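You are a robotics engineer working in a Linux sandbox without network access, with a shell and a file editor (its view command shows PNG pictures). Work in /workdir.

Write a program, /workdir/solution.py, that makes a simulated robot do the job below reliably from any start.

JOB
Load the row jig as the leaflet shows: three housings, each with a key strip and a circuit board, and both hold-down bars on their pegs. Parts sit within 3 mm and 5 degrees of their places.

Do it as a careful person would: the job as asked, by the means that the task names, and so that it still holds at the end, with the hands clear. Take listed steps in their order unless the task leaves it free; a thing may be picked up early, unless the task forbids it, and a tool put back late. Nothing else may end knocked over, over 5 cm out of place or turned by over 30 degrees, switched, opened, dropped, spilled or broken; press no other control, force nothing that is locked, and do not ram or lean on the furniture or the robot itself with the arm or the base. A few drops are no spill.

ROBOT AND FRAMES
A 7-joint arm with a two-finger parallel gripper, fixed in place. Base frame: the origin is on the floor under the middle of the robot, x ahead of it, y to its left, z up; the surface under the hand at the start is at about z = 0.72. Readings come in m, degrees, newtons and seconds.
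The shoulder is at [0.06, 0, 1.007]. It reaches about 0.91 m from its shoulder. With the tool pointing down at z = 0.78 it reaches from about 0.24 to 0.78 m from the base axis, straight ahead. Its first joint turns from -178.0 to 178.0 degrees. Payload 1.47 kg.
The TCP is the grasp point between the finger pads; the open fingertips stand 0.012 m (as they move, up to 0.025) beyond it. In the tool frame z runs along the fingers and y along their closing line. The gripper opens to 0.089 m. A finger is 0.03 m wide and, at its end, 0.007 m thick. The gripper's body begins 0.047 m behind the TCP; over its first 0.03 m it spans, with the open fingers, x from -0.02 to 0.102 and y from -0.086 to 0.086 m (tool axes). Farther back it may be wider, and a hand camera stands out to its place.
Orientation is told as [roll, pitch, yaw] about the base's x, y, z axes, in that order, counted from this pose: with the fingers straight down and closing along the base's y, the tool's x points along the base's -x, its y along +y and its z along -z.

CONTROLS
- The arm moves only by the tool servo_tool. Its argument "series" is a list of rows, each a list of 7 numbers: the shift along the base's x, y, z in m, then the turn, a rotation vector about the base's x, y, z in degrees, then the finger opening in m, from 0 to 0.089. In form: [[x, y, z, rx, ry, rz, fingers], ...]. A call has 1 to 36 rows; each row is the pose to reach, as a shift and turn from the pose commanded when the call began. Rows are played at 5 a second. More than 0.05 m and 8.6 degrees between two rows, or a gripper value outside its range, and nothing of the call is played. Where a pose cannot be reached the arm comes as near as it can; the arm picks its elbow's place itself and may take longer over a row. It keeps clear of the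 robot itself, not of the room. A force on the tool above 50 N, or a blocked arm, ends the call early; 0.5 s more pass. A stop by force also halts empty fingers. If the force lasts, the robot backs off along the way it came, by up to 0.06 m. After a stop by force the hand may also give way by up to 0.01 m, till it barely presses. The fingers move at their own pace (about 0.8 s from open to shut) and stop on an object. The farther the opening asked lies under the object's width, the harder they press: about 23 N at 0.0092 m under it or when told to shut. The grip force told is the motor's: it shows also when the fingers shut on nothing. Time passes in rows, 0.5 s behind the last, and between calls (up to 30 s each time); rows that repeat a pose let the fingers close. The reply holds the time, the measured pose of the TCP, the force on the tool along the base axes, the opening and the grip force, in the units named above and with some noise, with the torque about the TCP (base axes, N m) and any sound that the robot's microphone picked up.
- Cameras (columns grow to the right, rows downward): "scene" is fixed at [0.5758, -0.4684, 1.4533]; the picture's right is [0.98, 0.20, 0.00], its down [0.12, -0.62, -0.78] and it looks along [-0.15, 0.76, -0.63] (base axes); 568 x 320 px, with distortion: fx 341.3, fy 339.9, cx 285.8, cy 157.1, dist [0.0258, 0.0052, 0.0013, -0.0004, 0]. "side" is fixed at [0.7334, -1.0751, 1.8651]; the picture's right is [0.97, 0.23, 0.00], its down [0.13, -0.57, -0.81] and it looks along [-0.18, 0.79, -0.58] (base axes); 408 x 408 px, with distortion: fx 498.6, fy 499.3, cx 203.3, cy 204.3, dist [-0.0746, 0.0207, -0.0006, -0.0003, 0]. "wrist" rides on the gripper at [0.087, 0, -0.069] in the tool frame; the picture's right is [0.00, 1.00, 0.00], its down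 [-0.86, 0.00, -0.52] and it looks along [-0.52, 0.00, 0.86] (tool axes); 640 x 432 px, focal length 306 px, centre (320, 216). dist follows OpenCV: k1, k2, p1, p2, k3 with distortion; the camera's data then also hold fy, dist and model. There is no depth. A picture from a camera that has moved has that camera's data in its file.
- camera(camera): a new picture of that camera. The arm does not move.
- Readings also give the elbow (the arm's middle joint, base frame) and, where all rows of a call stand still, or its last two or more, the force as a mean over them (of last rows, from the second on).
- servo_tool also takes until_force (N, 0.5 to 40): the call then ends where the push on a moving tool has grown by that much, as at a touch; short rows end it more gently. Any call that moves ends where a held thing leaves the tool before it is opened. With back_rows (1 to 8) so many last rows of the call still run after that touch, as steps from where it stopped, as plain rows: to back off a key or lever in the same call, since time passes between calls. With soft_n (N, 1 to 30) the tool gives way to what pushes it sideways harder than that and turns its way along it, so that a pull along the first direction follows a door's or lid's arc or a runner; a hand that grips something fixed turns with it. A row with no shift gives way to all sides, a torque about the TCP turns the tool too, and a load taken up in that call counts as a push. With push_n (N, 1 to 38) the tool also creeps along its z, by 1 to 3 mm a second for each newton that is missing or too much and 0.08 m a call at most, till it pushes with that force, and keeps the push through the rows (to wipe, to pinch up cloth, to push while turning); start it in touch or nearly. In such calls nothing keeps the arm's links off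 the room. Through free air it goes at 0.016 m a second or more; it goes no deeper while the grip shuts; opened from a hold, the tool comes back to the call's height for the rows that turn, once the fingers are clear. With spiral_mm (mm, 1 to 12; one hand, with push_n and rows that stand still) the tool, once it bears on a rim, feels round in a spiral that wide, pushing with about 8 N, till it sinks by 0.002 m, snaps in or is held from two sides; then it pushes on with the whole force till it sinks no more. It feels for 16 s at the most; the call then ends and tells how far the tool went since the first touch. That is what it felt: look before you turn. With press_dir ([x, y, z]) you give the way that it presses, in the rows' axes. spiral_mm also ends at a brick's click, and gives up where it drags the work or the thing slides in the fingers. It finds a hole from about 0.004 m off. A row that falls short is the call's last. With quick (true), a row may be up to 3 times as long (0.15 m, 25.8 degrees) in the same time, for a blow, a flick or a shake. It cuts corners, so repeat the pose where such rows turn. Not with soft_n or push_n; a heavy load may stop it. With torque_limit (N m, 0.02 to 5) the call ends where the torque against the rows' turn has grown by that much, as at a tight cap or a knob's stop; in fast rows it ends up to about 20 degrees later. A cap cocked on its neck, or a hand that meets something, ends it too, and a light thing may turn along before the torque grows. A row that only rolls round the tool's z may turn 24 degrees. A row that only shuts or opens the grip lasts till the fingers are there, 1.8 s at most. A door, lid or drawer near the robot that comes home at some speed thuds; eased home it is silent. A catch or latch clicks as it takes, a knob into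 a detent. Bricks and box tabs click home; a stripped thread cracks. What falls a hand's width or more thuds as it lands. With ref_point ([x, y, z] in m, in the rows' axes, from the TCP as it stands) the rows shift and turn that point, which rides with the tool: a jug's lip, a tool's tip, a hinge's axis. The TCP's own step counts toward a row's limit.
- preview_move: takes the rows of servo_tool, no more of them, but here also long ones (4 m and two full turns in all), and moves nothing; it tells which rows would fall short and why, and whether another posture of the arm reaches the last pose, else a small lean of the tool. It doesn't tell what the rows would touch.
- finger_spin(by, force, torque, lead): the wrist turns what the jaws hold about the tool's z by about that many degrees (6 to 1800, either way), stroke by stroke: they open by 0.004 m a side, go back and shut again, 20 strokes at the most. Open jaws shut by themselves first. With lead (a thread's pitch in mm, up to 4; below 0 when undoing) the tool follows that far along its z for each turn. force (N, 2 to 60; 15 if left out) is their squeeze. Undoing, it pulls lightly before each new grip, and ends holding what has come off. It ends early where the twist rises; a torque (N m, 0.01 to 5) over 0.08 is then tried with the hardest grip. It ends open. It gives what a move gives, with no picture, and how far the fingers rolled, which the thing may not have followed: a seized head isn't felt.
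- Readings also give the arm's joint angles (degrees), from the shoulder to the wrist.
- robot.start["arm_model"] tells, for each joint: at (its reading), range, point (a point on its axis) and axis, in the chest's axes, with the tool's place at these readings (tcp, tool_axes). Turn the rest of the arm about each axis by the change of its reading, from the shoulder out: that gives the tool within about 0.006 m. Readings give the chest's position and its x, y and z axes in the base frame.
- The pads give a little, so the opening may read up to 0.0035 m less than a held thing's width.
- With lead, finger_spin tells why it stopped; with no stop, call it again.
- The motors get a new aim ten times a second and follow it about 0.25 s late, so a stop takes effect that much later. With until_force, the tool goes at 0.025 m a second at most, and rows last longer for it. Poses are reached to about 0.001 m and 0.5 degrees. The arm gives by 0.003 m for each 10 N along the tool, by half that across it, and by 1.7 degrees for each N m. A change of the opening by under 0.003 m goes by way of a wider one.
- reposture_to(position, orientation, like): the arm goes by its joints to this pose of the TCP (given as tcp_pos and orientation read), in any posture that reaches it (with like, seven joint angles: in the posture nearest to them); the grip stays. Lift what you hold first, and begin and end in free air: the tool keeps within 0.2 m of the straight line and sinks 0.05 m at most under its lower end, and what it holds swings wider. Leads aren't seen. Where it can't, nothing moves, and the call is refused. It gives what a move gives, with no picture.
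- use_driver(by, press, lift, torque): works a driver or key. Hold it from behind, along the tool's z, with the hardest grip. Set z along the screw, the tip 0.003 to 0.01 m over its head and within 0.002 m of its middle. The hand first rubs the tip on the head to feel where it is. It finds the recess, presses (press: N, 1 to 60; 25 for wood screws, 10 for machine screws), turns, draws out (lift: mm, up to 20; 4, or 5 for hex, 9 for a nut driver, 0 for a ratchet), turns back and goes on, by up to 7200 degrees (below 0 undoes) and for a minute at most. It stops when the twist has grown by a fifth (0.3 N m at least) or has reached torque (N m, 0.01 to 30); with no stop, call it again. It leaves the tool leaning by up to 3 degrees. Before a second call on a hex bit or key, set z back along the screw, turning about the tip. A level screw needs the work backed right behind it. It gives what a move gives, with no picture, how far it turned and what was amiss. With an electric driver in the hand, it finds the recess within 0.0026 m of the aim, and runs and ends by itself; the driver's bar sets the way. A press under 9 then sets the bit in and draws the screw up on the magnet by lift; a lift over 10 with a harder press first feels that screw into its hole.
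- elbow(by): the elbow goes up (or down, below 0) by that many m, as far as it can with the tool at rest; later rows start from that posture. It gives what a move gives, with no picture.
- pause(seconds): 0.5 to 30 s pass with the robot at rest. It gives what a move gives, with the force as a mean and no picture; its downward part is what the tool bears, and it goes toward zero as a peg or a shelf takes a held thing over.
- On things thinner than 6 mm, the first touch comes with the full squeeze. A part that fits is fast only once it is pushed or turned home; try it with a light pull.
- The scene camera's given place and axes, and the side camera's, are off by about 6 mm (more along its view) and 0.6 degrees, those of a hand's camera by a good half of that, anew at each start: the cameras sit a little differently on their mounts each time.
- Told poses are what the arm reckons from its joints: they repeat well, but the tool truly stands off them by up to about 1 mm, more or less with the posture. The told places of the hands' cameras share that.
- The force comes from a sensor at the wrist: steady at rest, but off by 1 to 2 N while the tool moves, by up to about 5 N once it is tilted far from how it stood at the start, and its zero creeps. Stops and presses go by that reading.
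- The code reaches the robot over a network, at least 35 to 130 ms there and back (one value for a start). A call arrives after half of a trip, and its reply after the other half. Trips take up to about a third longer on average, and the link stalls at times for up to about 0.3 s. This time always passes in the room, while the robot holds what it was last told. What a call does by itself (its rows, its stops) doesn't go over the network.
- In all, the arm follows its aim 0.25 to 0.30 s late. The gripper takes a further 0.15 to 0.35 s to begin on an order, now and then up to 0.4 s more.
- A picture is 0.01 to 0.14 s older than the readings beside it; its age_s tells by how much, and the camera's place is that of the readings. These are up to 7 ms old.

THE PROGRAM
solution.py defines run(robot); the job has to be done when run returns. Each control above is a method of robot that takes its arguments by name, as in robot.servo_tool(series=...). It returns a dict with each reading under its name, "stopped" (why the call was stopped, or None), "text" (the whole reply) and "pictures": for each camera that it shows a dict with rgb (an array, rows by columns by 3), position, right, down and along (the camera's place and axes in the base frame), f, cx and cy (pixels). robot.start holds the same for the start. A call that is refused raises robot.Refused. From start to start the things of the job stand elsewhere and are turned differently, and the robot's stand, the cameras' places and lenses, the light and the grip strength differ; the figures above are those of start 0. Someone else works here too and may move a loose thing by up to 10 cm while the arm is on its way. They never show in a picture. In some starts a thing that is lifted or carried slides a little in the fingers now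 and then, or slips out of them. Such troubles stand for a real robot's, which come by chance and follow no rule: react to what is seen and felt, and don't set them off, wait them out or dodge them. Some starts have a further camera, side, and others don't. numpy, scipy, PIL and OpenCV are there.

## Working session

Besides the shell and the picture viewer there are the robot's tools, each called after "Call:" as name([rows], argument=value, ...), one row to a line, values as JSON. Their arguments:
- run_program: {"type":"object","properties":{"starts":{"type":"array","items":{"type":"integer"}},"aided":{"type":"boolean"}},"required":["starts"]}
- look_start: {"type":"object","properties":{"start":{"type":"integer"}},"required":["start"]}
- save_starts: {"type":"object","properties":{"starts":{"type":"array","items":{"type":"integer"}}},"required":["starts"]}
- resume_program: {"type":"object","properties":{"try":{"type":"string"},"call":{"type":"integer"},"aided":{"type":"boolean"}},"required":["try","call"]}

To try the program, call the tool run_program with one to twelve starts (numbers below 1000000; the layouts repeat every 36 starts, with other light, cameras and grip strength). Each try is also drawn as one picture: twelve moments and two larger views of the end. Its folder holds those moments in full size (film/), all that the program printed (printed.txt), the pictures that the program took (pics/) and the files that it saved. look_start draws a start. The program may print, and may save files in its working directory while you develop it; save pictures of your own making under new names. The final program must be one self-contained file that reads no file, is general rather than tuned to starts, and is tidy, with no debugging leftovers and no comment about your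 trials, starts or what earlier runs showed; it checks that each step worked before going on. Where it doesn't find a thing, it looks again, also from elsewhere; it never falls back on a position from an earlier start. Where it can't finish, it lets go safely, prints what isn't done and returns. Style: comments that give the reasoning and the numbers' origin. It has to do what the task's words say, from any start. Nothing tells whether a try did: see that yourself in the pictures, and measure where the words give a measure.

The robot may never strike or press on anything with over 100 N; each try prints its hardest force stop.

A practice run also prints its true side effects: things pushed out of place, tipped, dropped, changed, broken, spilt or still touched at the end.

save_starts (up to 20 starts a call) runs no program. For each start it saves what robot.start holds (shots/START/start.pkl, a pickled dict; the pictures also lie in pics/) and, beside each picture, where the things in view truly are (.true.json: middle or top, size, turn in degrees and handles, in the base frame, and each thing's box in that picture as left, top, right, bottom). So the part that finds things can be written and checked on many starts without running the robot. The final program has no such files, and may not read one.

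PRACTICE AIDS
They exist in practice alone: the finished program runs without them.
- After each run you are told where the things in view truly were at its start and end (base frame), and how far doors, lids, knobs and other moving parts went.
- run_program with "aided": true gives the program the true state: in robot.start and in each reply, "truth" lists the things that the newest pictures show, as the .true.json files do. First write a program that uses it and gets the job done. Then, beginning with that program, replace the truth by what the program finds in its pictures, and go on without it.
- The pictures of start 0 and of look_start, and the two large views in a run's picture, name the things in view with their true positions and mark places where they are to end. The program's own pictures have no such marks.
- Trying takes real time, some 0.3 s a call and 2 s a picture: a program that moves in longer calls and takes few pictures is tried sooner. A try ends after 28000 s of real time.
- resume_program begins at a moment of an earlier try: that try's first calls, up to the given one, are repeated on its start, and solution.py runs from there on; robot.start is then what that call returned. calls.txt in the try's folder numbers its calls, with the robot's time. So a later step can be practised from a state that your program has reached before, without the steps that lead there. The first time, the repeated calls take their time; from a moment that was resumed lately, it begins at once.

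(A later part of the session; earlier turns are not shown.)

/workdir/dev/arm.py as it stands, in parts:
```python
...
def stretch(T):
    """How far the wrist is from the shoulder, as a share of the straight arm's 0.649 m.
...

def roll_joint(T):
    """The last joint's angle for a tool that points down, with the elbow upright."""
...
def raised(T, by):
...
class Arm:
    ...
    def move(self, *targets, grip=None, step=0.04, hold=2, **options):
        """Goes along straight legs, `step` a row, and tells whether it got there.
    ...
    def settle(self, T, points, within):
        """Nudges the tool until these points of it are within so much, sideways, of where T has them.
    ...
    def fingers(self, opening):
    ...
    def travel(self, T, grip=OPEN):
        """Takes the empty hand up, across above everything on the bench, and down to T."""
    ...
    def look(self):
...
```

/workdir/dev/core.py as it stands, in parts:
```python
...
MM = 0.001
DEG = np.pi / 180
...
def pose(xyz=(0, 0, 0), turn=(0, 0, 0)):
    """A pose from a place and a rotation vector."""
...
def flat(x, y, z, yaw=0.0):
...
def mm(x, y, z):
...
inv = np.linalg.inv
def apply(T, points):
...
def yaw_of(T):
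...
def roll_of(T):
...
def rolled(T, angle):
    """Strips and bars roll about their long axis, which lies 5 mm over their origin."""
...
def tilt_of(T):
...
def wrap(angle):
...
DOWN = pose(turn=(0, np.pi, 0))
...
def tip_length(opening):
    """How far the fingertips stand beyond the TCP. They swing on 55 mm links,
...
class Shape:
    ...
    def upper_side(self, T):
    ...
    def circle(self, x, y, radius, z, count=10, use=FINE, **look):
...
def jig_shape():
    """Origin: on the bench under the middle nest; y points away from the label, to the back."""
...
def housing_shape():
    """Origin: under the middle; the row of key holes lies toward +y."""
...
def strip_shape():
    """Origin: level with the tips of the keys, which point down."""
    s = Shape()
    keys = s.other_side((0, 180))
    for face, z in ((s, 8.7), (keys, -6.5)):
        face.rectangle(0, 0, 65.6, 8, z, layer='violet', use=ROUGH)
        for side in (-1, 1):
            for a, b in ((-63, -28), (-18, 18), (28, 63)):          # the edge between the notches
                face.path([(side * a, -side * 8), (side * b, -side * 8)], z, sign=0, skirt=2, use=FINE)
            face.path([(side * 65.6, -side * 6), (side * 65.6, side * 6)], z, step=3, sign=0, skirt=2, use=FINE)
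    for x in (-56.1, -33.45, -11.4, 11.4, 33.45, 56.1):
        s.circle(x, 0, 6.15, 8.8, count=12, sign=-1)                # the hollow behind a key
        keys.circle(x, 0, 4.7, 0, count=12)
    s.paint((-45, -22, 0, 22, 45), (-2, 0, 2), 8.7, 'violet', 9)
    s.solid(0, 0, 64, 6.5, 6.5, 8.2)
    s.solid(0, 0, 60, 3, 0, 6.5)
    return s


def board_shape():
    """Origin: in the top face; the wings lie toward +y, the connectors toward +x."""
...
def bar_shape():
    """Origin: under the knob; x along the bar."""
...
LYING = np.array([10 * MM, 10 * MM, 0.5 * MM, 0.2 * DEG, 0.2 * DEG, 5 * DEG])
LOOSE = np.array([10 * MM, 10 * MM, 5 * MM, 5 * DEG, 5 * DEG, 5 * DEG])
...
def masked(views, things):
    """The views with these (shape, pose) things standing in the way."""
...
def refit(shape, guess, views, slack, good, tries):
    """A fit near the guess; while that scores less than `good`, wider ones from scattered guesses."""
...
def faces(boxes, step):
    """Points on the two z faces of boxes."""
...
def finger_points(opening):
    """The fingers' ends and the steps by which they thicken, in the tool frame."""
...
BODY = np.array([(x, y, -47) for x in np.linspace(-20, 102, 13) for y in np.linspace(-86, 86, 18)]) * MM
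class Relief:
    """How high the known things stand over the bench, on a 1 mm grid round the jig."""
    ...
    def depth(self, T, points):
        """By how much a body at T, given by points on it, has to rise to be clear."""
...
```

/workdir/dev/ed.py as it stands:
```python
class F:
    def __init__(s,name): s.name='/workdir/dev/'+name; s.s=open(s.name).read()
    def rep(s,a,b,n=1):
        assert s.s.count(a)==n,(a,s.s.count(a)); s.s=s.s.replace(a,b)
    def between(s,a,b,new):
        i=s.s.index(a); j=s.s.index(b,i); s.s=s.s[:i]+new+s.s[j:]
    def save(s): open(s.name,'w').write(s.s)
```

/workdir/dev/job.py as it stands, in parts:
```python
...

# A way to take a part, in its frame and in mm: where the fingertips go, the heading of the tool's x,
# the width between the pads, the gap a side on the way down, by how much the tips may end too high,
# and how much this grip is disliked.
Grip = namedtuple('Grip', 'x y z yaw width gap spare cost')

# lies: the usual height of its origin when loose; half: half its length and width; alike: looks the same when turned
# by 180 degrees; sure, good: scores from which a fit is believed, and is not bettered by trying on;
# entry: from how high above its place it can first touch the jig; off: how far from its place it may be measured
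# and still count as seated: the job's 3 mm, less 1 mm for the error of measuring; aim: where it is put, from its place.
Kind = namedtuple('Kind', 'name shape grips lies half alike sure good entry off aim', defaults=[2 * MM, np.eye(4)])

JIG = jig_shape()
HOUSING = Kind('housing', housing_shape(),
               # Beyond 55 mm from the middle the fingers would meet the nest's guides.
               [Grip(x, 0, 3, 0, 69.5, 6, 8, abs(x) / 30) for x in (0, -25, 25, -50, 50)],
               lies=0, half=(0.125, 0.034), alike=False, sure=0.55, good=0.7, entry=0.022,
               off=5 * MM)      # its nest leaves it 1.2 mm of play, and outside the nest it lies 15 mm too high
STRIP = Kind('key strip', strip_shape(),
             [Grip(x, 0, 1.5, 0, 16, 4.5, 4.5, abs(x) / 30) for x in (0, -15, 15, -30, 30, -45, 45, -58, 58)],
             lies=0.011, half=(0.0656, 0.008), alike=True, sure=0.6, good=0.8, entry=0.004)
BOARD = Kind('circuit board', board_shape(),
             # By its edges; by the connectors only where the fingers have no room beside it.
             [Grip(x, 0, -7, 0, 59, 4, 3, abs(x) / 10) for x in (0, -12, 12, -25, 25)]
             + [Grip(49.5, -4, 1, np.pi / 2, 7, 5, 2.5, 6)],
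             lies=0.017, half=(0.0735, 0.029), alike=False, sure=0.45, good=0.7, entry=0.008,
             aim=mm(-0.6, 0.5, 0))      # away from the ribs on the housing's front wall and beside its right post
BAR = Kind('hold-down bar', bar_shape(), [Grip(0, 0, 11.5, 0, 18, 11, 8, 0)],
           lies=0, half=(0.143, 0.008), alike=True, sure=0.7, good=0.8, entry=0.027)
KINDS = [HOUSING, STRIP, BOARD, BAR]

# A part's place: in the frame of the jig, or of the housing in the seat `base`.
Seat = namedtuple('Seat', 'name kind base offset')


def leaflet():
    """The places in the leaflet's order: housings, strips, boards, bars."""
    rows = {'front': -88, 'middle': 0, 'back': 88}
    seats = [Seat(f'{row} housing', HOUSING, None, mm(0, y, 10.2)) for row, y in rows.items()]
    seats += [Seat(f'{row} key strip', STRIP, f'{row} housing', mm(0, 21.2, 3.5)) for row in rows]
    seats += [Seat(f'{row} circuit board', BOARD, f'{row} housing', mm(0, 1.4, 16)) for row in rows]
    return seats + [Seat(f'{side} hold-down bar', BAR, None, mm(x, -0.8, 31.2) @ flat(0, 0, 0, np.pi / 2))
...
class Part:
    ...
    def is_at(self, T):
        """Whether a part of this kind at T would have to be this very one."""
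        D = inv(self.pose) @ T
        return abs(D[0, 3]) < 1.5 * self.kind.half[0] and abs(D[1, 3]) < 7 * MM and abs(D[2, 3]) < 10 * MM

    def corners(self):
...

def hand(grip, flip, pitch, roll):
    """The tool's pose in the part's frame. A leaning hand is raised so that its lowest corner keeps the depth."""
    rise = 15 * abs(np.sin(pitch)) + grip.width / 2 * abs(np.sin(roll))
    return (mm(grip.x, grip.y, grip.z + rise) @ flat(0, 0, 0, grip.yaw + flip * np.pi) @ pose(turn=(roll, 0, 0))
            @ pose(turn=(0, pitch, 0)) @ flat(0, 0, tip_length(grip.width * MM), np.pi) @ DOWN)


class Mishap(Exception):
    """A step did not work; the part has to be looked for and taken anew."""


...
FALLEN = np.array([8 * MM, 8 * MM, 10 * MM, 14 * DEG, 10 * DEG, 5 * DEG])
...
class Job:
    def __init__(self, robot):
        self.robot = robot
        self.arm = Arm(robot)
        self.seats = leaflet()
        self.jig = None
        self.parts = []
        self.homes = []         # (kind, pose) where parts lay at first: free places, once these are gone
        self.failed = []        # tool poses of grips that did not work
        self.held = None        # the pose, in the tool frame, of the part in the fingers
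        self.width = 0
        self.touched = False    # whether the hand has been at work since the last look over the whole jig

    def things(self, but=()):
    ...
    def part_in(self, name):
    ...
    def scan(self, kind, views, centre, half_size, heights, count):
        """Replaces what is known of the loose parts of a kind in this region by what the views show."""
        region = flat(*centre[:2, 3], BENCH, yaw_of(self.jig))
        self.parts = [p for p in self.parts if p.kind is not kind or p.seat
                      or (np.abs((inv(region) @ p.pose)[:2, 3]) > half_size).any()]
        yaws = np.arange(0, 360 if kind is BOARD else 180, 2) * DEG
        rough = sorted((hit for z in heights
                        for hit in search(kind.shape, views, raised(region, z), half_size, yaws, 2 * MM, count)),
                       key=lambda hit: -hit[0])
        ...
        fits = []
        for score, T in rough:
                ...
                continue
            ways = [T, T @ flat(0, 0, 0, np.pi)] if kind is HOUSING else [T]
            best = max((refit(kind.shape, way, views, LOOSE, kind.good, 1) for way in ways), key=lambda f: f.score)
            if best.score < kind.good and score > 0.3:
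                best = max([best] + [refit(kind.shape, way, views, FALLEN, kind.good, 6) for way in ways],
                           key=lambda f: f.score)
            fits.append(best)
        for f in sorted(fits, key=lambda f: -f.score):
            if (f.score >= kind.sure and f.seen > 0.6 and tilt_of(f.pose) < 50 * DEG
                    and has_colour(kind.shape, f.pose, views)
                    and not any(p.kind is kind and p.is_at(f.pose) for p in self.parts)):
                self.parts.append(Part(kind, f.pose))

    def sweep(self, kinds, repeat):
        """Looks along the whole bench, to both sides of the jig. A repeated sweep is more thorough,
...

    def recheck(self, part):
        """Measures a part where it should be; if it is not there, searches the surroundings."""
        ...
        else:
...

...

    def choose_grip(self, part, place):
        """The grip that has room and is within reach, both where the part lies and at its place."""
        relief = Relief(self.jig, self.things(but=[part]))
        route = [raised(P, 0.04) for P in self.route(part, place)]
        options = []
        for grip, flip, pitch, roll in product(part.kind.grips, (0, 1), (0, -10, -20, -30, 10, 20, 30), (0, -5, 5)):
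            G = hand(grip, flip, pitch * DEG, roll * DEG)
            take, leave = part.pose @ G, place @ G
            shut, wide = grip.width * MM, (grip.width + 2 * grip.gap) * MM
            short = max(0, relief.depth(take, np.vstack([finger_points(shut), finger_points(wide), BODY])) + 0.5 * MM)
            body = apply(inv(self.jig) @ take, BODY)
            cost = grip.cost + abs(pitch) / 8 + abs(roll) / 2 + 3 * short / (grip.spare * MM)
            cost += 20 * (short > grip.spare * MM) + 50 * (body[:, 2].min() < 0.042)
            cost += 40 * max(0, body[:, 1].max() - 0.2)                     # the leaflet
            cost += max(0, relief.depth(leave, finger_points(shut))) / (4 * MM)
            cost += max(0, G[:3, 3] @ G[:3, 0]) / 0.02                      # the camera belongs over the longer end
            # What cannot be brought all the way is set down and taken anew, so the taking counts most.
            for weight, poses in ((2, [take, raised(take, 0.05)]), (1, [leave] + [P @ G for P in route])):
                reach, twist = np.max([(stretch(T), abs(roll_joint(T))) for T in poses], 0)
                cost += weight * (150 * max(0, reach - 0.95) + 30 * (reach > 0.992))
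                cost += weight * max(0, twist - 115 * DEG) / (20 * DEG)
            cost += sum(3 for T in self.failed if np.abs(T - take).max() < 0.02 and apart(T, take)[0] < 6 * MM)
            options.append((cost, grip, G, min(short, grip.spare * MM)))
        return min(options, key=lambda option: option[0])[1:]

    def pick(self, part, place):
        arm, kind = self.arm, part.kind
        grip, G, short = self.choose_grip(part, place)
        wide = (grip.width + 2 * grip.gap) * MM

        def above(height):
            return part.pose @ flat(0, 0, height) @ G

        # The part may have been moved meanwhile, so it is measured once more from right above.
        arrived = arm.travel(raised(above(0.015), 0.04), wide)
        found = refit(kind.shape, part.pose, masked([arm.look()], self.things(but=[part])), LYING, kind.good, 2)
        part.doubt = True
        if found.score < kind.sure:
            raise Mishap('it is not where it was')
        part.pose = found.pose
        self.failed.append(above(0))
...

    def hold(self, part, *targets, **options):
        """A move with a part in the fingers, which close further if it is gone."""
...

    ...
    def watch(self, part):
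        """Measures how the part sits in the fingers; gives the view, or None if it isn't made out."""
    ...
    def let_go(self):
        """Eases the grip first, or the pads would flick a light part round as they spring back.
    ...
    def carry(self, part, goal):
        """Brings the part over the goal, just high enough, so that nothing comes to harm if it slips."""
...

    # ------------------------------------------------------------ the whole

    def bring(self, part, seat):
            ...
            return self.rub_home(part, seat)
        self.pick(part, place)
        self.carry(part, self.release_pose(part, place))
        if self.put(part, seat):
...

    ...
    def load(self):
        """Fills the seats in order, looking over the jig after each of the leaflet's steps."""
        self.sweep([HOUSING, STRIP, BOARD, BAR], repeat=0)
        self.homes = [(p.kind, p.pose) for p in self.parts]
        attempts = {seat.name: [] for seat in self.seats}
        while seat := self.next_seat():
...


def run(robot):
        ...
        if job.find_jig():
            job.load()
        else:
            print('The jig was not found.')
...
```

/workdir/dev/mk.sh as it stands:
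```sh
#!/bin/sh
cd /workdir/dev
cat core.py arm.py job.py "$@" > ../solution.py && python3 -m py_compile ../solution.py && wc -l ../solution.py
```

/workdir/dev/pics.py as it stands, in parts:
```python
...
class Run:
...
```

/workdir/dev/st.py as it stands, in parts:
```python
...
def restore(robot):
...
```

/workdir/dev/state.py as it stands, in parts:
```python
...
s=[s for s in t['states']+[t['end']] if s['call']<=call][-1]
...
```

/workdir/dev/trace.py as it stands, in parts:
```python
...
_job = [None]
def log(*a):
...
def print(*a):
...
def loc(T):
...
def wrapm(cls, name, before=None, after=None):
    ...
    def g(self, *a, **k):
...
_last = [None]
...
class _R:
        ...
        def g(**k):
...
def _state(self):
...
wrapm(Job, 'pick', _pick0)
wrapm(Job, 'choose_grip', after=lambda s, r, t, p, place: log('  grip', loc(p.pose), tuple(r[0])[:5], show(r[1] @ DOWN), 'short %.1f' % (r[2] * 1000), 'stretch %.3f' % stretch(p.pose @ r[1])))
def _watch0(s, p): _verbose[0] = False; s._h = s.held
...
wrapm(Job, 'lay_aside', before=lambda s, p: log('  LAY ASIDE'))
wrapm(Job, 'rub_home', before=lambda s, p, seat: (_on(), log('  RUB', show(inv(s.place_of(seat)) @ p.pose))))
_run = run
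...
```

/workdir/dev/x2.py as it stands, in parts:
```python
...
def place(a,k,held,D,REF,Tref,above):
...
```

```bash
cd /workdir/dev; python3 - <<'E'
from ed import F
f=F('core.py'); f.rep("keys.circle(x, 0, 4.7, 0, count=12)","keys.circle(x, 0, 3.8, 0, count=12)"); f.save()
f=F('job.py')
f.between("# A way to take a part","# A part's place:",'''# A way to take a part, in its frame and in mm: where the fingertips go, the heading of the tool's x,
# the width between the pads, the gap a side on the way down, by how much the tips may end too high,
# and how much this grip is disliked. A grip with `rolls` is for a part that has rolled over by so many degrees:
# the hand stays upright, its tips go 5 mm below the given point, and the part is then only laid aside.
Grip = namedtuple('Grip', 'x y z yaw width gap spare cost rolls', defaults=[None])

# lies: the usual height of its origin when loose; half: half its length and width; alike: looks the same when turned
# by 180 degrees; sure, good: scores from which a fit is believed, and is not bettered by trying on;
# entry: from how high above its place it can first touch the jig; off: how far from its place it may be measured
# and still count as seated: the job's 3 mm, less 1 mm for the error of measuring; aim: where it is put, from its place;
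# rests: the other rolls, in degrees, at which it can come to rest.
Kind = namedtuple('Kind', 'name shape grips lies half alike sure good entry off aim rests',
                  defaults=[2 * MM, np.eye(4), ()])

LENGTHWISE = np.pi / 2
JIG = jig_shape()
HOUSING = Kind('housing', housing_shape(),
               # Beyond 55 mm from the middle the fingers would meet the nest's guides.
               [Grip(x, 0, 3, 0, 69.5, 6, 8, abs(x) / 30) for x in (0, -25, 25, -50, 50)],
               lies=0, half=(0.125, 0.034), alike=False, sure=0.55, good=0.7, entry=0.022,
               off=5 * MM)      # its nest leaves it 1.2 mm of play, and outside the nest it lies 15 mm too high
STRIP = Kind('key strip', strip_shape(),
             [Grip(x, 0, 1.5, 0, 16, 4.5, 4.5, abs(x) / 30) for x in (0, -15, 15, -30, 30, -45, 45, -58, 58)]
             + [Grip(x, 0, 5.5, 0, 14, 5, 4, 6 + abs(x) / 30, rolls=(0, 110)) for x in (0, -15, 15, -45, 45)]
             + [Grip(0, 0, 3, LENGTHWISE, 31, 3, 3, 0, rolls=(110, 180))],      # by the two middle keys
             lies=0.011, half=(0.0656, 0.008), alike=True, sure=0.6, good=0.8, entry=0.004, rests=(-55, 55, 180))
BOARD = Kind('circuit board', board_shape(),
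             # By its edges; by the connectors only where the fingers have no room beside it.
             [Grip(x, 0, -7, 0, 59, 4, 3, abs(x) / 10) for x in (0, -12, 12, -25, 25)]
             + [Grip(49.5, -4, 1, LENGTHWISE, 7, 5, 2.5, 6)],
             lies=0.017, half=(0.0735, 0.029), alike=False, sure=0.45, good=0.7, entry=0.008,
             aim=mm(-0.6, 0.5, 0))      # away from the ribs on the housing's front wall and beside its right post
BAR = Kind('hold-down bar', bar_shape(),
           # By the knob; by the bar itself only where the knob can't be had.
           [Grip(0, 0, 11.5, 0, 18, 11, 8, 0), Grip(0, 0, 28, LENGTHWISE, 18, 8, 4, 5, rolls=(20, 110))]
           + [Grip(x, 0, 5, 0, 14, 7, 5, 5, rolls=(0, 180)) for x in (-44, 44)],
           lies=0, half=(0.143, 0.008), alike=True, sure=0.7, good=0.8, entry=0.027, rests=(-90, 90))
KINDS = [HOUSING, STRIP, BOARD, BAR]

''')
f.rep('''        D = inv(self.pose) @ T
        return abs(D[0, 3]) < 1.5 * self.kind.half[0] and abs(D[1, 3]) < 7 * MM and abs(D[2, 3]) < 10 * MM
''','''        D = inv(rolled(self.pose, -roll_of(self.pose))) @ rolled(T, -roll_of(T))
        return abs(D[0, 3]) < 1.5 * self.kind.half[0] and abs(D[1, 3]) < 7 * MM and abs(D[2, 3]) < 10 * MM
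''')
f.between("def hand(","class Mishap",'''def hand(grip, flip, pitch, roll, part_roll=0):
    """The tool's pose in the part's frame. A leaning hand is raised so that its lowest corner keeps the depth."""
    tips = mm(grip.x, grip.y, grip.z)
    if grip.rolls:
        tips = tips @ pose(turn=(-part_roll, 0, 0)) @ mm(0, 0, -5)
    rise = 15 * abs(np.sin(pitch)) + grip.width / 2 * abs(np.sin(roll))
    return (tips @ mm(0, 0, rise) @ flat(0, 0, 0, grip.yaw + flip * np.pi) @ pose(turn=(roll, 0, 0))
            @ pose(turn=(0, pitch, 0)) @ flat(0, 0, tip_length(grip.width * MM), np.pi) @ DOWN)


def least_roll(G):
    """How nearly level a hand that holds a part at G can set it down. By the size of its body and wrist, the hand
    can lean over the bench by 60 degrees with the camera up, 25 with the camera down, and 35 toward a finger."""
    rolls = np.array(sorted(range(-180, 181, 5), key=abs)) * DEG
    x, y, z = G[:3, :3].T @ (0 * rolls, np.sin(rolls), np.cos(rolls))       # the vertical, in the tool's axes
    can = (z < 0) & (x < np.sin(61 * DEG)) & (x > -np.sin(26 * DEG)) & (abs(y) < np.sin(36 * DEG))
    return rolls[can.argmax()]


''')
f.rep("self.failed = []        # tool poses of grips that did not work","self.failed = []        # (grip, tool pose) where taking a part did not work")
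f.between("            ways = [T, T @ flat","                    and has_colour",'''            ways = [T, T @ flat(0, 0, 0, np.pi)] if kind is HOUSING else [T]
            best = max((refit(kind.shape, way, views, LOOSE, kind.good, 1) for way in ways), key=lambda f: f.score)
            if best.score < kind.good and score > 0.3:
                ways += [rolled(T, roll * DEG) for roll in kind.rests]
                best = max([best] + [refit(kind.shape, way, views, FALLEN, kind.good, 6) for way in ways],
                           key=lambda f: f.score)
            fits.append(best)
        for f in sorted(fits, key=lambda f: -f.score):
            # Seen edge on, an outline shrinks to a line that fits almost anywhere.
            if (f.score >= kind.sure and f.seen > 0.6 and tilt_of(f.pose @ kind.shape.upper_side(f.pose)[0]) < 70 * DEG
''')
f.between("    def choose_grip","    def hold(",'''    def choose_grip(self, part, place):
        """The grip that has room and is within reach, both where the part lies and at its place."""
        relief = Relief(self.jig, self.things(but=[part]))
        route = [raised(P, 0.04) for P in self.route(part, place)]
        lies = roll_of(part.pose)
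        grips = [g for g in part.kind.grips for low, high in [g.rolls or (0, 40)] if low <= abs(lies) / DEG <= high]
        options = []
        for grip, flip, pitch, roll in product(grips or part.kind.grips, (0, 1), (0, -10, -20, -30, 10, 20, 30), (0, -5, 5)):
            G = hand(grip, flip, pitch * DEG, roll * DEG, lies)
            take, leave = part.pose @ G, place @ G
            shut, wide = grip.width * MM, (grip.width + 2 * grip.gap) * MM
            short = max(0, relief.depth(take, np.vstack([finger_points(shut), finger_points(wide), BODY])) + 0.5 * MM)
            body = apply(inv(self.jig) @ take, BODY)
            cost = grip.cost + abs(pitch) / 8 + abs(roll) / 2 + 3 * short / (grip.spare * MM)
            cost += 20 * (short > grip.spare * MM) + 50 * (body[:, 2].min() < 0.035)
            cost += 40 * max(0, body[:, 1].max() - 0.2)                     # the leaflet
            # What cannot be brought all the way is set down and taken anew, so the taking counts most.
            stages = [(2, [take, raised(take, 0.05)])]
            if grip.rolls:
                cost += max(0, abs(least_roll(G)) - 30 * DEG) / (5 * DEG)   # from 30 degrees it falls upright
            else:
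                cost += max(0, relief.depth(leave, finger_points(shut))) / (4 * MM)
                cost += max(0, G[:3, 3] @ G[:3, 0]) / 0.02                  # the camera belongs over the longer end
                stages.append((1, [leave] + [P @ G for P in route]))
            for weight, poses in stages:
                reach, twist = np.max([(stretch(T), abs(roll_joint(T))) for T in poses], 0)
                cost += weight * (150 * max(0, reach - 0.95) + 30 * (reach > 0.992))
                cost += weight * max(0, twist - 115 * DEG) / (20 * DEG)
            # A failure tells against that very hold, and less against all of its style.
            for other, T in self.failed:
                if (other.yaw, other.rolls) == (grip.yaw, grip.rolls) and np.abs(T - take)[:3, 3].max() < 0.07:
                    cost += 3 + 3 * (np.abs(T - take).max() < 0.01)
            options.append((cost, grip, G, min(short, grip.spare * MM)))
        return min(options, key=lambda option: option[0])[1:]

    def pick(self, part, place):
        """Takes the part and lifts it. Tells whether it is held so that it can be put in its place."""
        arm, kind = self.arm, part.kind
        grip, G, short = self.choose_grip(part, place)
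        wide = (grip.width + 2 * grip.gap) * MM
        closing = (part.pose @ G)[:3, 1]
        up = np.cross(np.cross(closing, (0, 0, 1)), closing) / np.hypot(*closing[:2])      # along the pads

        def above(height):
            return pose(height * up) @ part.pose @ G

        # The part may have been moved meanwhile, so it is measured once more from right above.
        arrived = arm.travel(raised(above(0.015), 0.04), wide)
        found = refit(kind.shape, part.pose, masked([arm.look()], self.things(but=[part])), LYING, kind.good, 2)
        part.doubt = True
        self.failed.append((grip, above(0)))
        if found.score < kind.sure:
            raise Mishap('it is not where it was')
        part.pose = found.pose
        clear = (grip.spare + 8) * MM
        if not (arrived and arm.move(above(clear), until_force=5)):
            raise Mishap('the hand does not get to it')
        arm.settle(above(clear), finger_points(wide), 1.2 * MM)
        arm.move(above(short), step=3 * MM, until_force=3)
        if (arm.tool - above(0))[:3, 3] @ up > (grip.spare + 0.5) * MM:
            raise Mishap('the fingers meet something')
        # 12 mm under the width gives the full grip force. A part that has rolled is less sure in its width.
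        arm.fingers((grip.width - 12) * MM)
        if abs(arm.opening - grip.width * MM) > (7 if grip.rolls else 3.5) * MM:
            arm.fingers(wide)
            raise Mishap('the fingers did not close on it')
        # Closing centres the part between the pads; along them it stays where it was seen.
        miss = (inv(arm.tool) @ above(0))[:3, 3] * (1, 0, 1)
        self.held, self.width = pose(miss) @ inv(G), arm.opening
        taken = arm.tool
        self.hold(part, raised(taken, 0.02), step=0.01)
        if not (grip.rolls or self.watch(part)):
            self.hold(part, taken, until_force=3)
            self.let_go()
            raise Mishap('it does not sit right in the fingers')
        self.failed.pop()
        return not grip.rolls

''')
f.rep('''    # ------------------------------------------------------------ the whole
''','''    def turn_back(self, part):
        """Brings a part that has rolled over to the open bench where the housings lay, and sets it down as nearly
        level as the hand can lean. That takes least twisting where the hand leans toward the robot."""
        relief = Relief(self.jig, self.things(but=[part]), margin=5)
        points = faces(part.kind.shape.boxes, 5 * MM)
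        roll, G = least_roll(inv(self.held)), inv(self.held)

        def cost(T):
            tool = rolled(T, roll) @ G
            return (50 * max(0, relief.depth(T, points)) + 20 * max(0, stretch(tool) - 0.9)
                    + 20 * max(0, np.abs(apply(inv(self.jig) @ T, points)[:, 1]).max() - 0.16)     # as far as the jig
                    + 0.3 * abs(roll_joint(tool)) + 0.1 * abs(wrap(yaw_of(T) - yaw_of(part.pose))))

        spot = min((T @ flat(0, 0, 0, turn * DEG) for kind, T in self.homes if kind is HOUSING
                    for turn in range(0, 360, 15)), key=cost)
        self.carry(part, rolled(spot, roll_of(part.pose)))
        down = rolled(spot, roll) @ G
        lowest = np.vstack([apply(self.held, points), finger_points(self.width + 6 * MM)])
        down = raised(down, relief.depth(down, lowest))
        self.hold(part, raised(down, 0.03), until_force=8)
        self.hold(part, down, step=4 * MM, until_force=3)
        self.let_go()
        part.pose = spot

    # ------------------------------------------------------------ the whole
''')
f.rep('''        self.pick(part, place)
        self.carry(part, self.release_pose''','''        if not self.pick(part, place):
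            return self.turn_back(part)
        self.carry(part, self.release_pose''')
f.save()
f=F('trace.py')
f.rep("wrapm(Job, 'rub_home'","wrapm(Job, 'turn_back', before=lambda s, p: log('  TURN from', '%.0f to %.0f' % (roll_of(p.pose) / DEG, least_roll(inv(s.held)) / DEG), 'g', s.width), after=lambda s, r, t, p: log('    turned', loc(p.pose), s.arm.joints.tolist()))\nwrapm(Job, 'rub_home'")
f.rep("tuple(r[0])[:5]","tuple(r[0])[:3], 'L' * (r[0].yaw > 0), r[0].rolls or ''")
f.save()
E
cat p1.py; cat p2.py | head -30; sed -n 1,3p ../runs/032_start53/calls.txt; wc -l ../runs/032_start5?/calls.txt ../runs/031_start5?/calls.txt
```

```text
def run(robot):
    robot=_R(robot); job=restore(robot); _job[0]=job; arm=job.arm
    seat=job.seats[4]; place=job.place_of(seat)
    part=min((p for p in job.parts if p.kind is STRIP and not p.seat), key=lambda p: apart(p.pose,place)[0])
    part.pose=place@mm(0.8,-5,3.7)@pose(turn=(-25*DEG,0,0))
    D=inv(place)@part.pose
    top=apply(D,(0,0,8.7*MM))
    G=min((hand(Grip(*[0]*8),f,0,0) for f in (0,1)),key=lambda G:abs(roll_joint(place@G)))
    T=place@flat(top[0],min(top[1]-0.001,0.0025),top[2],yaw_of(D))@G
    arm.travel(raised(T,0.02),0); arm.settle(raised(T,0.02),finger_points(0),0.7*MM)
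    arm.move(raised(T,-0.003),step=2*MM,until_force=2)
    H=[place@inv(seat.offset)]
    def see(tag):
        v=arm.look(); f=refit(STRIP.shape,part.pose,[v],FALLEN,0.9,6); part.pose=f.pose
        h=fit(HOUSING.shape,H[0],masked([v],[(STRIP.shape,f.pose)]),KNOWN*(3,3,1,1,1,3),FAR[2:]); H[0]=h.pose
        D=inv(h.pose@seat.offset)@f.pose
        log(tag,'tip',show(inv(place)@arm.tool@inv(G))[:14],'H %.2f'%h.score,show(inv(place)@h.pose@seat.offset)[:9],'strip %.2f'%f.score,show(D))
        return D
    D=see('touch')
    for k in range(12):
        if D[2,3]<1.5*MM: break
        roll=turn_of(D)[0]
        arm.move(arm.tool,push_n=4,hold=4)
        y=np.sign(roll)*2.5*MM if abs(roll)>6*DEG else -D[1,3]-np.sign(D[1,3])*1*MM
        x=(inv(place)@arm.tool)[0,3]
        x=-np.sign(x)*12*MM-x
        arm.move(flat(*(place[:3,:2]@(x,y)))@arm.tool,step=3*MM)
        D=see('%.1f F%.1f'%(y*1000,_last[0]['contact_force'][2]))
    arm.move(raised(arm.tool,0.04))
    builtins.print(''.join(l for l in open('log.txt') if 'STOP' not in l))
def run(robot):
    robot=_R(robot); job=restore(robot); _job[0]=job; arm=job.arm
    spot=job.jig@flat(-0.25,-0.03,0)
    part=job.nearest(STRIP,job.jig); part.face(spot)
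    job.pick(part,spot); job.carry(part,raised(spot,0.01))
    job.hold(part,raised(spot,0.001)@inv(job.held),step=4*MM)
    arm.fingers(0.026); part.pose=spot
    flip=int((inv(spot)@arm.tool)[0,0]<0)
    variants={'13>22':(1.5,13,22,10.6),'15>22':(1.5,15,22,10.6),'16.4':(1.5,None,16.4,10.6),'14>17.1':(1.5,14,17.1,10.6),'sh 15>22':(5.5,15,22,6.6)}
    res={k:[] for k in variants}
    def meas():
        f=refit(STRIP.shape,part.pose,[arm.look()],LYING,0.8,3); 
        part.pose=flat(*f.pose[:2,3],spot[2,3],yaw_of(f.pose)); return f
    meas()
    for rep in range(12):
        for name,(z,relax,wide,h) in variants.items():
            G=hand(Grip(0,0,z,0,16,0,0,0),flip,0,0)
            arm.move(part.pose@G,grip=0.026,step=0.005)
            arm.fingers(0.004)
            held=inv(arm.tool)@part.pose; held[1,3]=0
            arm.move(raised(spot,h*MM)@inv(held),step=0.004)
            if relax: arm.fingers(relax*MM)
            f=fit(STRIP.shape,arm.tool@held,[arm.look()],FIRM*(1,2,1,1,1,2),NEAR); before=f.pose; t0=arm.tool
            arm.fingers(wide*MM); t1=arm.tool
            part.pose=flat(*before[:2,3],spot[2,3],yaw_of(before))
            op=arm.opening
            if wide<20: arm.fingers(0.024)
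            g=meas()
            if g.score<0.7: job.recheck(part); part=job.nearest(STRIP,spot); part.face(spot); arm.travel(raised(part.pose@G,0.02),0.026); meas(); res[name].append('lost'); continue
            D=inv(before)@g.pose; E=flat(*(before[:3,:3].T@(t1[:3,3]-t0[:3,3])))
1 5.0 s servo_tool
2 5.1 s camera
3 9.1 s servo_tool
   856 ../runs/032_start51/calls.txt
   857 ../runs/032_start53/calls.txt
   717 ../runs/032_start54/calls.txt
  1152 ../runs/032_start56/calls.txt
   700 ../runs/032_start58/calls.txt
   380 ../runs/031_start53/calls.txt
   695 ../runs/031_start54/calls.txt
   461 ../runs/031_start56/calls.txt
   507 ../runs/031_start58/calls.txt
  6325 total
```

```bash
cd /workdir/dev; python3 - <<'E'
from ed import F
f=F('job.py')
f.rep("        self.failed.pop()\n","        self.failed.clear()\n")
f.rep("where taking a part did not work","of the attempts that failed since a part was last taken")
f.rep('''        self.sweep([HOUSING, STRIP, BOARD, BAR], repeat=0)
        self.homes = [(p.kind, p.pose) for p in self.parts]
''','')
f.rep('''            job.load()
''','''            job.find_parts()
            job.load()
''')
f.rep('''    def recheck(self, part):''','''    def find_parts(self):
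        self.sweep([HOUSING, STRIP, BOARD, BAR], repeat=0)
        self.homes = [(p.kind, p.pose) for p in self.parts]

    def recheck(self, part):''')
f.save()
E
cat > p3.py <<'E'

def run(robot):
    robot=_R(robot); job=restore(robot); _job[0]=job; _last[0]=robot.start
    job.seats=job.seats[:globals().get('NSEATS',11)]
    try:
        job.load(); job.arm.move(raised(job.arm.tool,0.05))
    finally:
        log('PRINT', [s.name for s in job.seats if not job.part_in(s.name)]); log('end t', _last[0]['time_s'])
        pickle.dump(dict(states=_states, pics=_pics, end=_state(job)), open('trace.pkl', 'wb'))
E
python3 state.py 032_start53 9999 > st.py; ./mk.sh trace.py st.py p3.py; tail -2 ../runs/032_start53/calls.txt
```

```text
1423 ../solution.py
856 1291.5 s camera
857 1322.8 s servo_tool
```

Call:
resume_program(try="032_start53", call=857)

```text
start 53: the program ran to its end; ended at 1599 s after 154 calls; force stops 0; side effects: none; picture: runs/033_start53/film.png
truly, at the start (base frame, m): control panel housing middle [0.055, 0.458, 0.735], turned -40.0 degrees; rubber key strip middle [0.605, 0.208, 0.735], turned -44.0 degrees; display circuit board middle [0.455, 0.058, 0.738], turned -46.0 degrees; control panel housing middle [0.115, 0.549, 0.735], turned -43.0 degrees; rubber key strip middle [0.63, 0.231, 0.735], turned -46.0 degrees; display circuit board middle [0.51, 0.113, 0.738], turned -44.0 degrees; control panel housing middle [0.209, 0.621, 0.735], turned -52.0 degrees; rubber key strip middle [0.655, 0.253, 0.735], turned -45.0 degrees; display circuit board middle [0.566, 0.168, 0.738], turned -46.0 degrees; hold-down bar middle [0.623, 0.072, 0.735], turned -45.0 degrees; hold-down bar middle [0.703, -0.012, 0.735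], turned -49.0 degrees
truly, at the end (base frame, m): control panel housing middle [0.292, 0.264, 0.745], turned -45.0 degrees; rubber key strip middle [0.308, 0.279, 0.737], turned -45.0 degrees; display circuit board middle [0.294, 0.266, 0.747], turned -45.0 degrees; control panel housing middle [0.355, 0.326, 0.745], turned -45.0 degrees; rubber key strip middle [0.37, 0.341, 0.737], turned -45.0 degrees; display circuit board middle [0.419, 0.391, 0.747], turned -45.0 degrees; control panel housing middle [0.417, 0.388, 0.745], turned -45.0 degrees; rubber key strip middle [0.431, 0.404, 0.737], turned -45.0 degrees; display circuit board middle [0.355, 0.327, 0.747], turned -45.0 degrees; hold-down bar middle [0.42, 0.259, 0.765], turned 135.0 degrees; hold-down bar middle [0.287, 0.391, 0.765], turned 135.0 degrees; leaflet middle [0.562, 0.529, 0.853], turned -45.0 degrees; foam parts rest middle [0.546, 0.147, 0.727], turned -45.0 degrees
truly, parts that move: mailer left inner wall turns from 90 (shut) to 0 (open) degrees: 0 at the start, 0 to 0 on the way, 0 at the end; mailer left wall top turns from 90 (shut) to 0 (open) degrees: 0 at the start, 0 to 0 on the way, 0 at the end
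```

```bash
cd /workdir/dev; cut -c1-190 ../runs/033_start53/log.txt | grep -v "elbow\|watch"
```

```text
[0] FILL left hold-down bar t 1322.8
[0] sweep True
[25]   scan hold-down bar cpu 52.4 ['(368.7 8.2 8.1 85.8 0.0 90.0)', '(-72.1 1.4 38.7 91.0 0.1 89.9)']
[25]   grip (-72.1 1.4 38.7 91.0 0.1 89.9) (0, 0, 28) L (20, 110) -0.0 23.8 36.2 -0.0 71.0 90.0 short 0.0 stretch 0.562
[28]       fit 0.90 seen 1.00 (-71.7 0.7 38.6 91.0 -0.0 89.9) d -0.8 -0.1 0.4 0.0 -0.0 0.1
[32]     STOP stopped in row 4: the held thing left the tool; the commanded pose is  F [0.0, -0.7, -0.5] g 0.006 J [57.8, 13.1, -12.2, 133.1, 36.8, 39.8, 61.3]
[32] PRINT left hold-down bar: it slipped out of the fingers
[32] FILL left hold-down bar t 1397.6
[32]   recheck hold-down bar (-71.6 0.9 45.1 90.8 -0.1 89.9)
[39]       fit 0.90 seen 2.76 (-71.8 1.1 38.6 89.4 0.0 89.9) d 0.3 -6.6 -0.1 -1.3 0.0 -0.1
[39]   inspect  
[39]   grip (-71.8 1.1 38.6 89.4 0.0 89.9) (0, 0, 28) L (20, 110) -0.0 22.2 32.6 -0.0 79.4 90.0 short 1.9 stretch 0.561
[41]       fit 0.90 seen 0.97 (-71.8 0.7 38.5 89.4 -0.1 89.7) d -0.5 -0.1 0.0 0.0 -0.1 0.1
[45]   TURN from 89 to 20 g 0.0168
[48]     STOP stopped in row 10: the force on the tool changed by as much as was ask F [0.6, -1.1, 0.5] g 0.0163 J [126.0, 56.9, -38.9, 140.6, 2.7, -62.4, 38.2]
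[51]     turned (-326.7 -11.7 -0.2 -0.2 0.0 -147.7) [127.5, 49.4, -41.5, 144.0, 0.1, -59.5, 35.8]
[51] FILL left hold-down bar t 1431.6
[51]   recheck hold-down bar (-326.7 -11.7 -0.2 -0.2 0.0 -147.7)
[57]     swing J [87.6, 24.8, -27.9, 75.3, -147.9, -77.5, 101.8]
[63]       fit 0.96 seen 2.36 (-326.0 -12.3 -0.1 -0.1 -0.1 -147.8) d -0.3 0.9 0.1 0.0 -0.1 -0.1
[63]   inspect  
[63]   grip (-326.0 -12.3 -0.1 0.1 0.1 32.2) (0, 0, 11.5)   0.0 0.0 36.5 0.0 -0.0 180.0 short 0.0 stretch 0.730
[65]       fit 0.91 seen 0.74 (-325.6 -12.0 -0.1 0.1 0.0 32.2) d 0.5 0.1 -0.0 -0.0 -0.1 0.0
[78]   put True 0.2 -0.5 -0.4 0.1 -0.1 0.2
[81] FILL left hold-down bar t 1480.0
[81]   recheck hold-down bar (-93.5 -0.8 31.2 0.0 0.0 90.0)
[89]       fit 0.93 seen 2.48 (-93.3 -1.1 30.6 -0.2 0.1 90.2) d -0.3 -0.2 -0.6 -0.2 0.1 0.2
[89]   inspect  
[89] DONE left hold-down bar -0.3 -0.2 -0.6 -0.2 0.1 0.2
[89] FILL right hold-down bar t 1489.7
[89]   grip (368.7 8.2 8.1 85.8 0.0 90.0) (0, 0, 28) L (20, 110) 0.0 19.9 29.5 -0.0 85.8 90.0 short 0.0 stretch 0.781
[91]       fit 0.97 seen 0.91 (368.7 9.0 8.5 85.8 0.2 90.1) d 0.7 0.4 0.1 -0.0 0.1 -0.1
[95]   TURN from 86 to 25 g 0.018
[102]     turned (-326.7 -11.7 -0.2 -0.2 0.0 -147.7) [113.0, 44.7, -24.5, 142.1, 8.0, -61.3, 19.7]
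[102] FILL right hold-down bar t 1523.1
[102]   recheck hold-down bar (-326.7 -11.7 -0.2 -0.2 0.0 -147.7)
[107]     swing J [90.7, 25.8, -33.1, 75.1, -145.3, -78.7, 100.3]
[113]       fit 0.93 seen 2.38 (-324.5 -13.3 -0.3 -0.5 -0.1 -147.7) d -0.9 2.5 -0.1 -0.3 -0.1 -0.1
[113]   inspect  
[113]   grip (-324.5 -13.3 -0.3 0.5 0.1 32.3) (0, 0, 11.5)   0.0 0.0 36.5 0.0 -0.0 180.0 short 0.0 stretch 0.725
[115]       fit 0.91 seen 0.74 (-324.7 -13.3 -0.4 0.5 -0.0 32.3) d -0.2 0.0 -0.1 -0.0 -0.1 0.0
[136]   put True -0.0 0.1 -1.1 0.3 0.1 -0.0
[139] FILL right hold-down bar t 1581.5
[139]   recheck hold-down bar (93.5 -0.8 31.2 0.0 0.0 90.0)
[147]       fit 0.95 seen 2.46 (93.7 -0.4 30.6 -0.0 0.1 89.9) d 0.4 -0.2 -0.6 -0.0 0.1 -0.1
[147]   inspect  
[147] DONE right hold-down bar 0.4 -0.2 -0.6 -0.0 0.1 -0.1
[153]   inspect ho-87.9:0.76/1.3 ho1.1:0.84/1.6 ho88.6:0.84/1.2 bo-84.7:0.87/2.6 bo1.4:0.87/3.0 bo91.7:0.93/2.5 ba-1.2:0.94/2.2 ba-0.5:0.96/1.8 
[154] PRINT []
[154] end t 1599.0
```

```bash
cd /workdir/dev; ls ../runs/033_start53/film; cat > fk.py <<'E'
from pics import *
st=pickle.load(open(glob.glob('/workdir/shots/0/start.pkl')[0],'rb')); M=st['arm_model']
def fk(J):
    T=np.eye(4); pts=[]
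    for j,q in zip(M['joints'],J):
        p,a=np.array(j['point']),np.array(j['axis']); pts.append(apply(T,p))
        T=T@pose(p)@pose(turn=a*(q-j['at'])*DEG)@pose(-p)
    pts.append(apply(T,M['tcp']))
    return np.array(pts)+(0,0,1.007)
if __name__=='__main__':
    print([j['range'] for j in M['joints']])
    r=Run('032_start53')
    for J in ([126.0, 56.9, -38.9, 140.6, 2.7, -62.4, 38.2],[127.5, 49.4, -41.5, 144.0, 0.1, -59.5, 35.8],[113.0, 44.7, -24.5, 142.1, 8.0, -61.3, 19.7]):
        print((apply(inv(r.J),fk(J))*1000).round().astype(int).tolist())
E
python3 fk.py
```

```text
00_0s.png
01_59s.png
02_98s.png
03_158s.png
04_251s.png
05_394s.png
06_547s.png
07_751s.png
08_933s.png
09_1152s.png
10_1352s.png
11_1599s.pngTraceback (most recent call last):
  File "/workdir/dev/fk.py", line 11, in <module>
    print([j['range'] for j in M['joints']])
                               ~^^^^^^^^^^
KeyError: 'joints'
```

View /workdir/runs/033_start53/film.png

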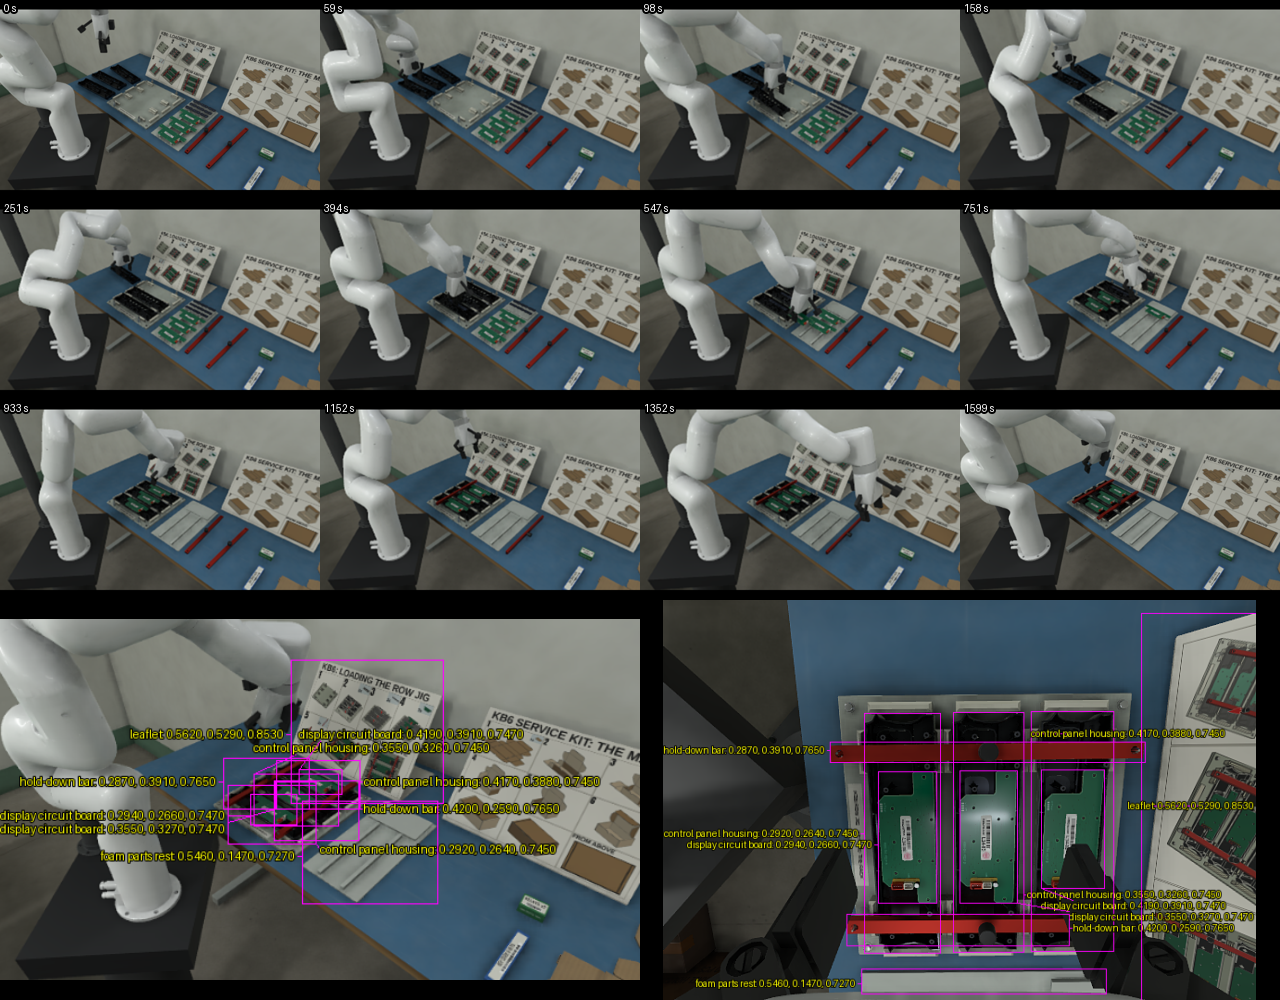

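```bash
cd /workdir/dev; python3 - <<'E'
import pickle,glob
st=pickle.load(open('/workdir/shots/0/start.pkl','rb')); print(str(st['arm_model'])[:900])
E
```

```text
{'at': [77.62, -14.92, 0.24, 123.19, 0.05, 71.84, -102.19], 'range': [[-175.0, 175.0], [-116.0, 118.0], [-175.0, 175.0], [-3.0, 181.0], [-175.0, 175.0], [-95.0, 178.0], [-175.0, 175.0]], 'point': [[0.06, 0.0, 0.0], [0.06, 0.0, 0.0], [0.0438, -0.0737, 0.2831], [0.0545, -0.0241, 0.2966], [0.1281, 0.3176, 0.2629], [0.1281, 0.3176, 0.2629], [0.1441, 0.3917, 0.1657]], 'axis': [[0.0, 0.0, 1.0], [-0.9768, 0.2144, 0.0], [-0.0552, -0.2515, 0.9663], [-0.9776, 0.2105, -0.0011], [0.2002, 0.9283, -0.3135], [-0.9775, 0.2107, -0.0002], [-0.0002, -0.0019, -1.0]], 'slides': [False, False, False, False, False, False, False], 'tcp': [0.144, 0.3914, 0.0159], 'tool_axes': [[-1.0, -0.0004, 0.0002], [-0.0004, 1.0, -0.0019], [-0.0002, -0.0019, -1.0]]}
```

```bash
cd /workdir/dev; python3 - <<'E'
from ed import F
f=F('fk.py')
f.rep('''    for j,q in zip(M['joints'],J):
        p,a=np.array(j['point']),np.array(j['axis']); pts.append(apply(T,p))
        T=T@pose(p)@pose(turn=a*(q-j['at'])*DEG)@pose(-p)''','''    for p,a,at,q in zip(np.array(M['point']),np.array(M['axis']),M['at'],J):
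        pts.append(apply(T,p))
        T=T@pose(p)@pose(turn=a*(q-at)*DEG)@pose(-p)''')
f.rep("    print([j['range'] for j in M['joints']])\n","")
f.rep("fk(J))*1000)","fk(J)[[0,3,5,6,7]])*1000)")
f.save()
E
python3 fk.py
```

```text
[[23, -438, 287], [-237, -365, 413], [-148, -202, 114], [-249, -131, 117], [-319, -22, 42]]
[[23, -438, 287], [-219, -372, 448], [-150, -204, 147], [-249, -132, 152], [-319, -23, 77]]
[[23, -438, 287], [-192, -329, 462], [-168, -217, 130], [-253, -129, 146], [-322, -18, 73]]
```

```bash
cd /workdir/dev; python3 - <<'E'
from ed import F
f=F('job.py')
f.between("def hand(","def least_roll",'''def hand(grip, flip, pitch, roll, part_roll=0):
    """The tool's pose in the part's frame."""
    tips = mm(grip.x, grip.y, grip.z)
    if grip.rolls:
        tips = tips @ pose(turn=(-part_roll, 0, 0)) @ mm(0, 0, -5)
    else:       # a leaning hand is raised so that its lowest corner keeps the depth
        tips = tips @ mm(0, 0, 15 * abs(np.sin(pitch)) + grip.width / 2 * abs(np.sin(roll)))
    return (tips @ flat(0, 0, 0, grip.yaw + flip * np.pi) @ pose(turn=(roll, 0, 0)) @ pose(turn=(0, pitch, 0))
            @ flat(0, 0, tip_length(grip.width * MM), np.pi) @ DOWN)


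''')
f.rep("[Grip(0, 0, 3, LENGTHWISE, 31, 3, 3, 0, rolls=(110, 180))]","[Grip(0, 0, -2, LENGTHWISE, 31, 3, 1.5, 0, rolls=(110, 180))]")
f.rep('''[Grip(0, 0, 11.5, 0, 18, 11, 8, 0), Grip(0, 0, 28, LENGTHWISE, 18, 8, 4, 5, rolls=(20, 110))]
''','''[Grip(0, 0, 11.5, 0, 18, 11, 8, 0)]
           + [Grip(0, 0, z, LENGTHWISE, 18, 8, 3.5, z / 8, rolls=(20, 110)) for z in (28, 35)]
''')
f.rep("Grip(x, 0, 5, 0, 14, 7, 5, 5, rolls=(0, 180))","Grip(x, 0, 5, 0, 14, 7, 5, 7, rolls=(0, 180))")
f.rep("raised(down, 0.03), until_force=8)","raised(down, 0.03), until_force=15)      # the force reads up to 5 N off in a leaning hand")
f.save()
E
cat > lg.sh <<'E'
#!/bin/sh
cut -c1-${2:-170} ../runs/$1*/log.txt | grep -v "elbow\|watch\|inspect\|recheck\|      fit\|FILL" | head -${3:-50}
E
chmod +x lg.sh; python3 state.py 032_start51 9999 > st.py; ./mk.sh trace.py st.py p3.py
```

```text
1427 ../solution.py
```

Call:
resume_program(try="032_start51", call=856)

```text
start 51: the program ran to its end; ended at 1724 s after 242 calls; force stops 0; side effects: none; picture: runs/034_start51/film.png
truly, at the start (base frame, m): control panel housing middle [0.044, 0.481, 0.735], turned 143.0 degrees; rubber key strip middle [0.597, 0.199, 0.735], turned -47.0 degrees; display circuit board middle [0.44, 0.056, 0.738], turned -49.0 degrees; control panel housing middle [0.13, 0.547, 0.735], turned -47.0 degrees; rubber key strip middle [0.624, 0.22, 0.735], turned -48.0 degrees; display circuit board middle [0.498, 0.108, 0.738], turned -47.0 degrees; control panel housing middle [0.306, 0.705, 0.735], turned 42.0 degrees; rubber key strip middle [0.65, 0.241, 0.735], turned -48.0 degrees; display circuit board middle [0.556, 0.16, 0.738], turned -49.0 degrees; hold-down bar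 middle [0.648, 0.085, 0.735], turned -44.0 degrees; hold-down bar middle [0.735, -0.026, 0.735], turned 131.0 degrees; leaflet middle [0.565, 0.536, 0.853], turned -45.0 degrees
truly, at the end (base frame, m): control panel housing middle [0.354, 0.326, 0.745], turned -45.0 degrees; rubber key strip middle [0.306, 0.28, 0.737], turned -45.0 degrees; display circuit board middle [0.291, 0.266, 0.747], turned -45.0 degrees; control panel housing middle [0.292, 0.264, 0.745], turned -45.0 degrees; rubber key strip middle [0.37, 0.34, 0.737], turned -45.0 degrees; display circuit board middle [0.418, 0.391, 0.747], turned -45.0 degrees; control panel housing middle [0.417, 0.388, 0.745], turned -45.0 degrees; rubber key strip middle [0.432, 0.403, 0.737], turned -45.0 degrees; display circuit board middle [0.356, 0.328, 0.747], turned -45.0 degrees; hold-down bar middle [0.13, 0.547, 0.735], turned -17.0 degrees; hold-down bar middle [0.288, 0.391, 0.765], turned 135.0 degrees; leaflet middle [0.565, 0.536, 0.853], turned -45.0 degrees
truly, parts that move: mailer left inner wall turns from 90 (shut) to 0 (open) degrees: 0 at the start, 0 to 0 on the way, 0 at the end; mailer left wall top turns from 90 (shut) to 0 (open) degrees: 0 at the start, 0 to 0 on the way, 0 at the end; mailer left outer wall turns from 90 (shut) to 0 (open) degrees: 0 at the start, 0 to 0 on the way, 0 at the end
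```

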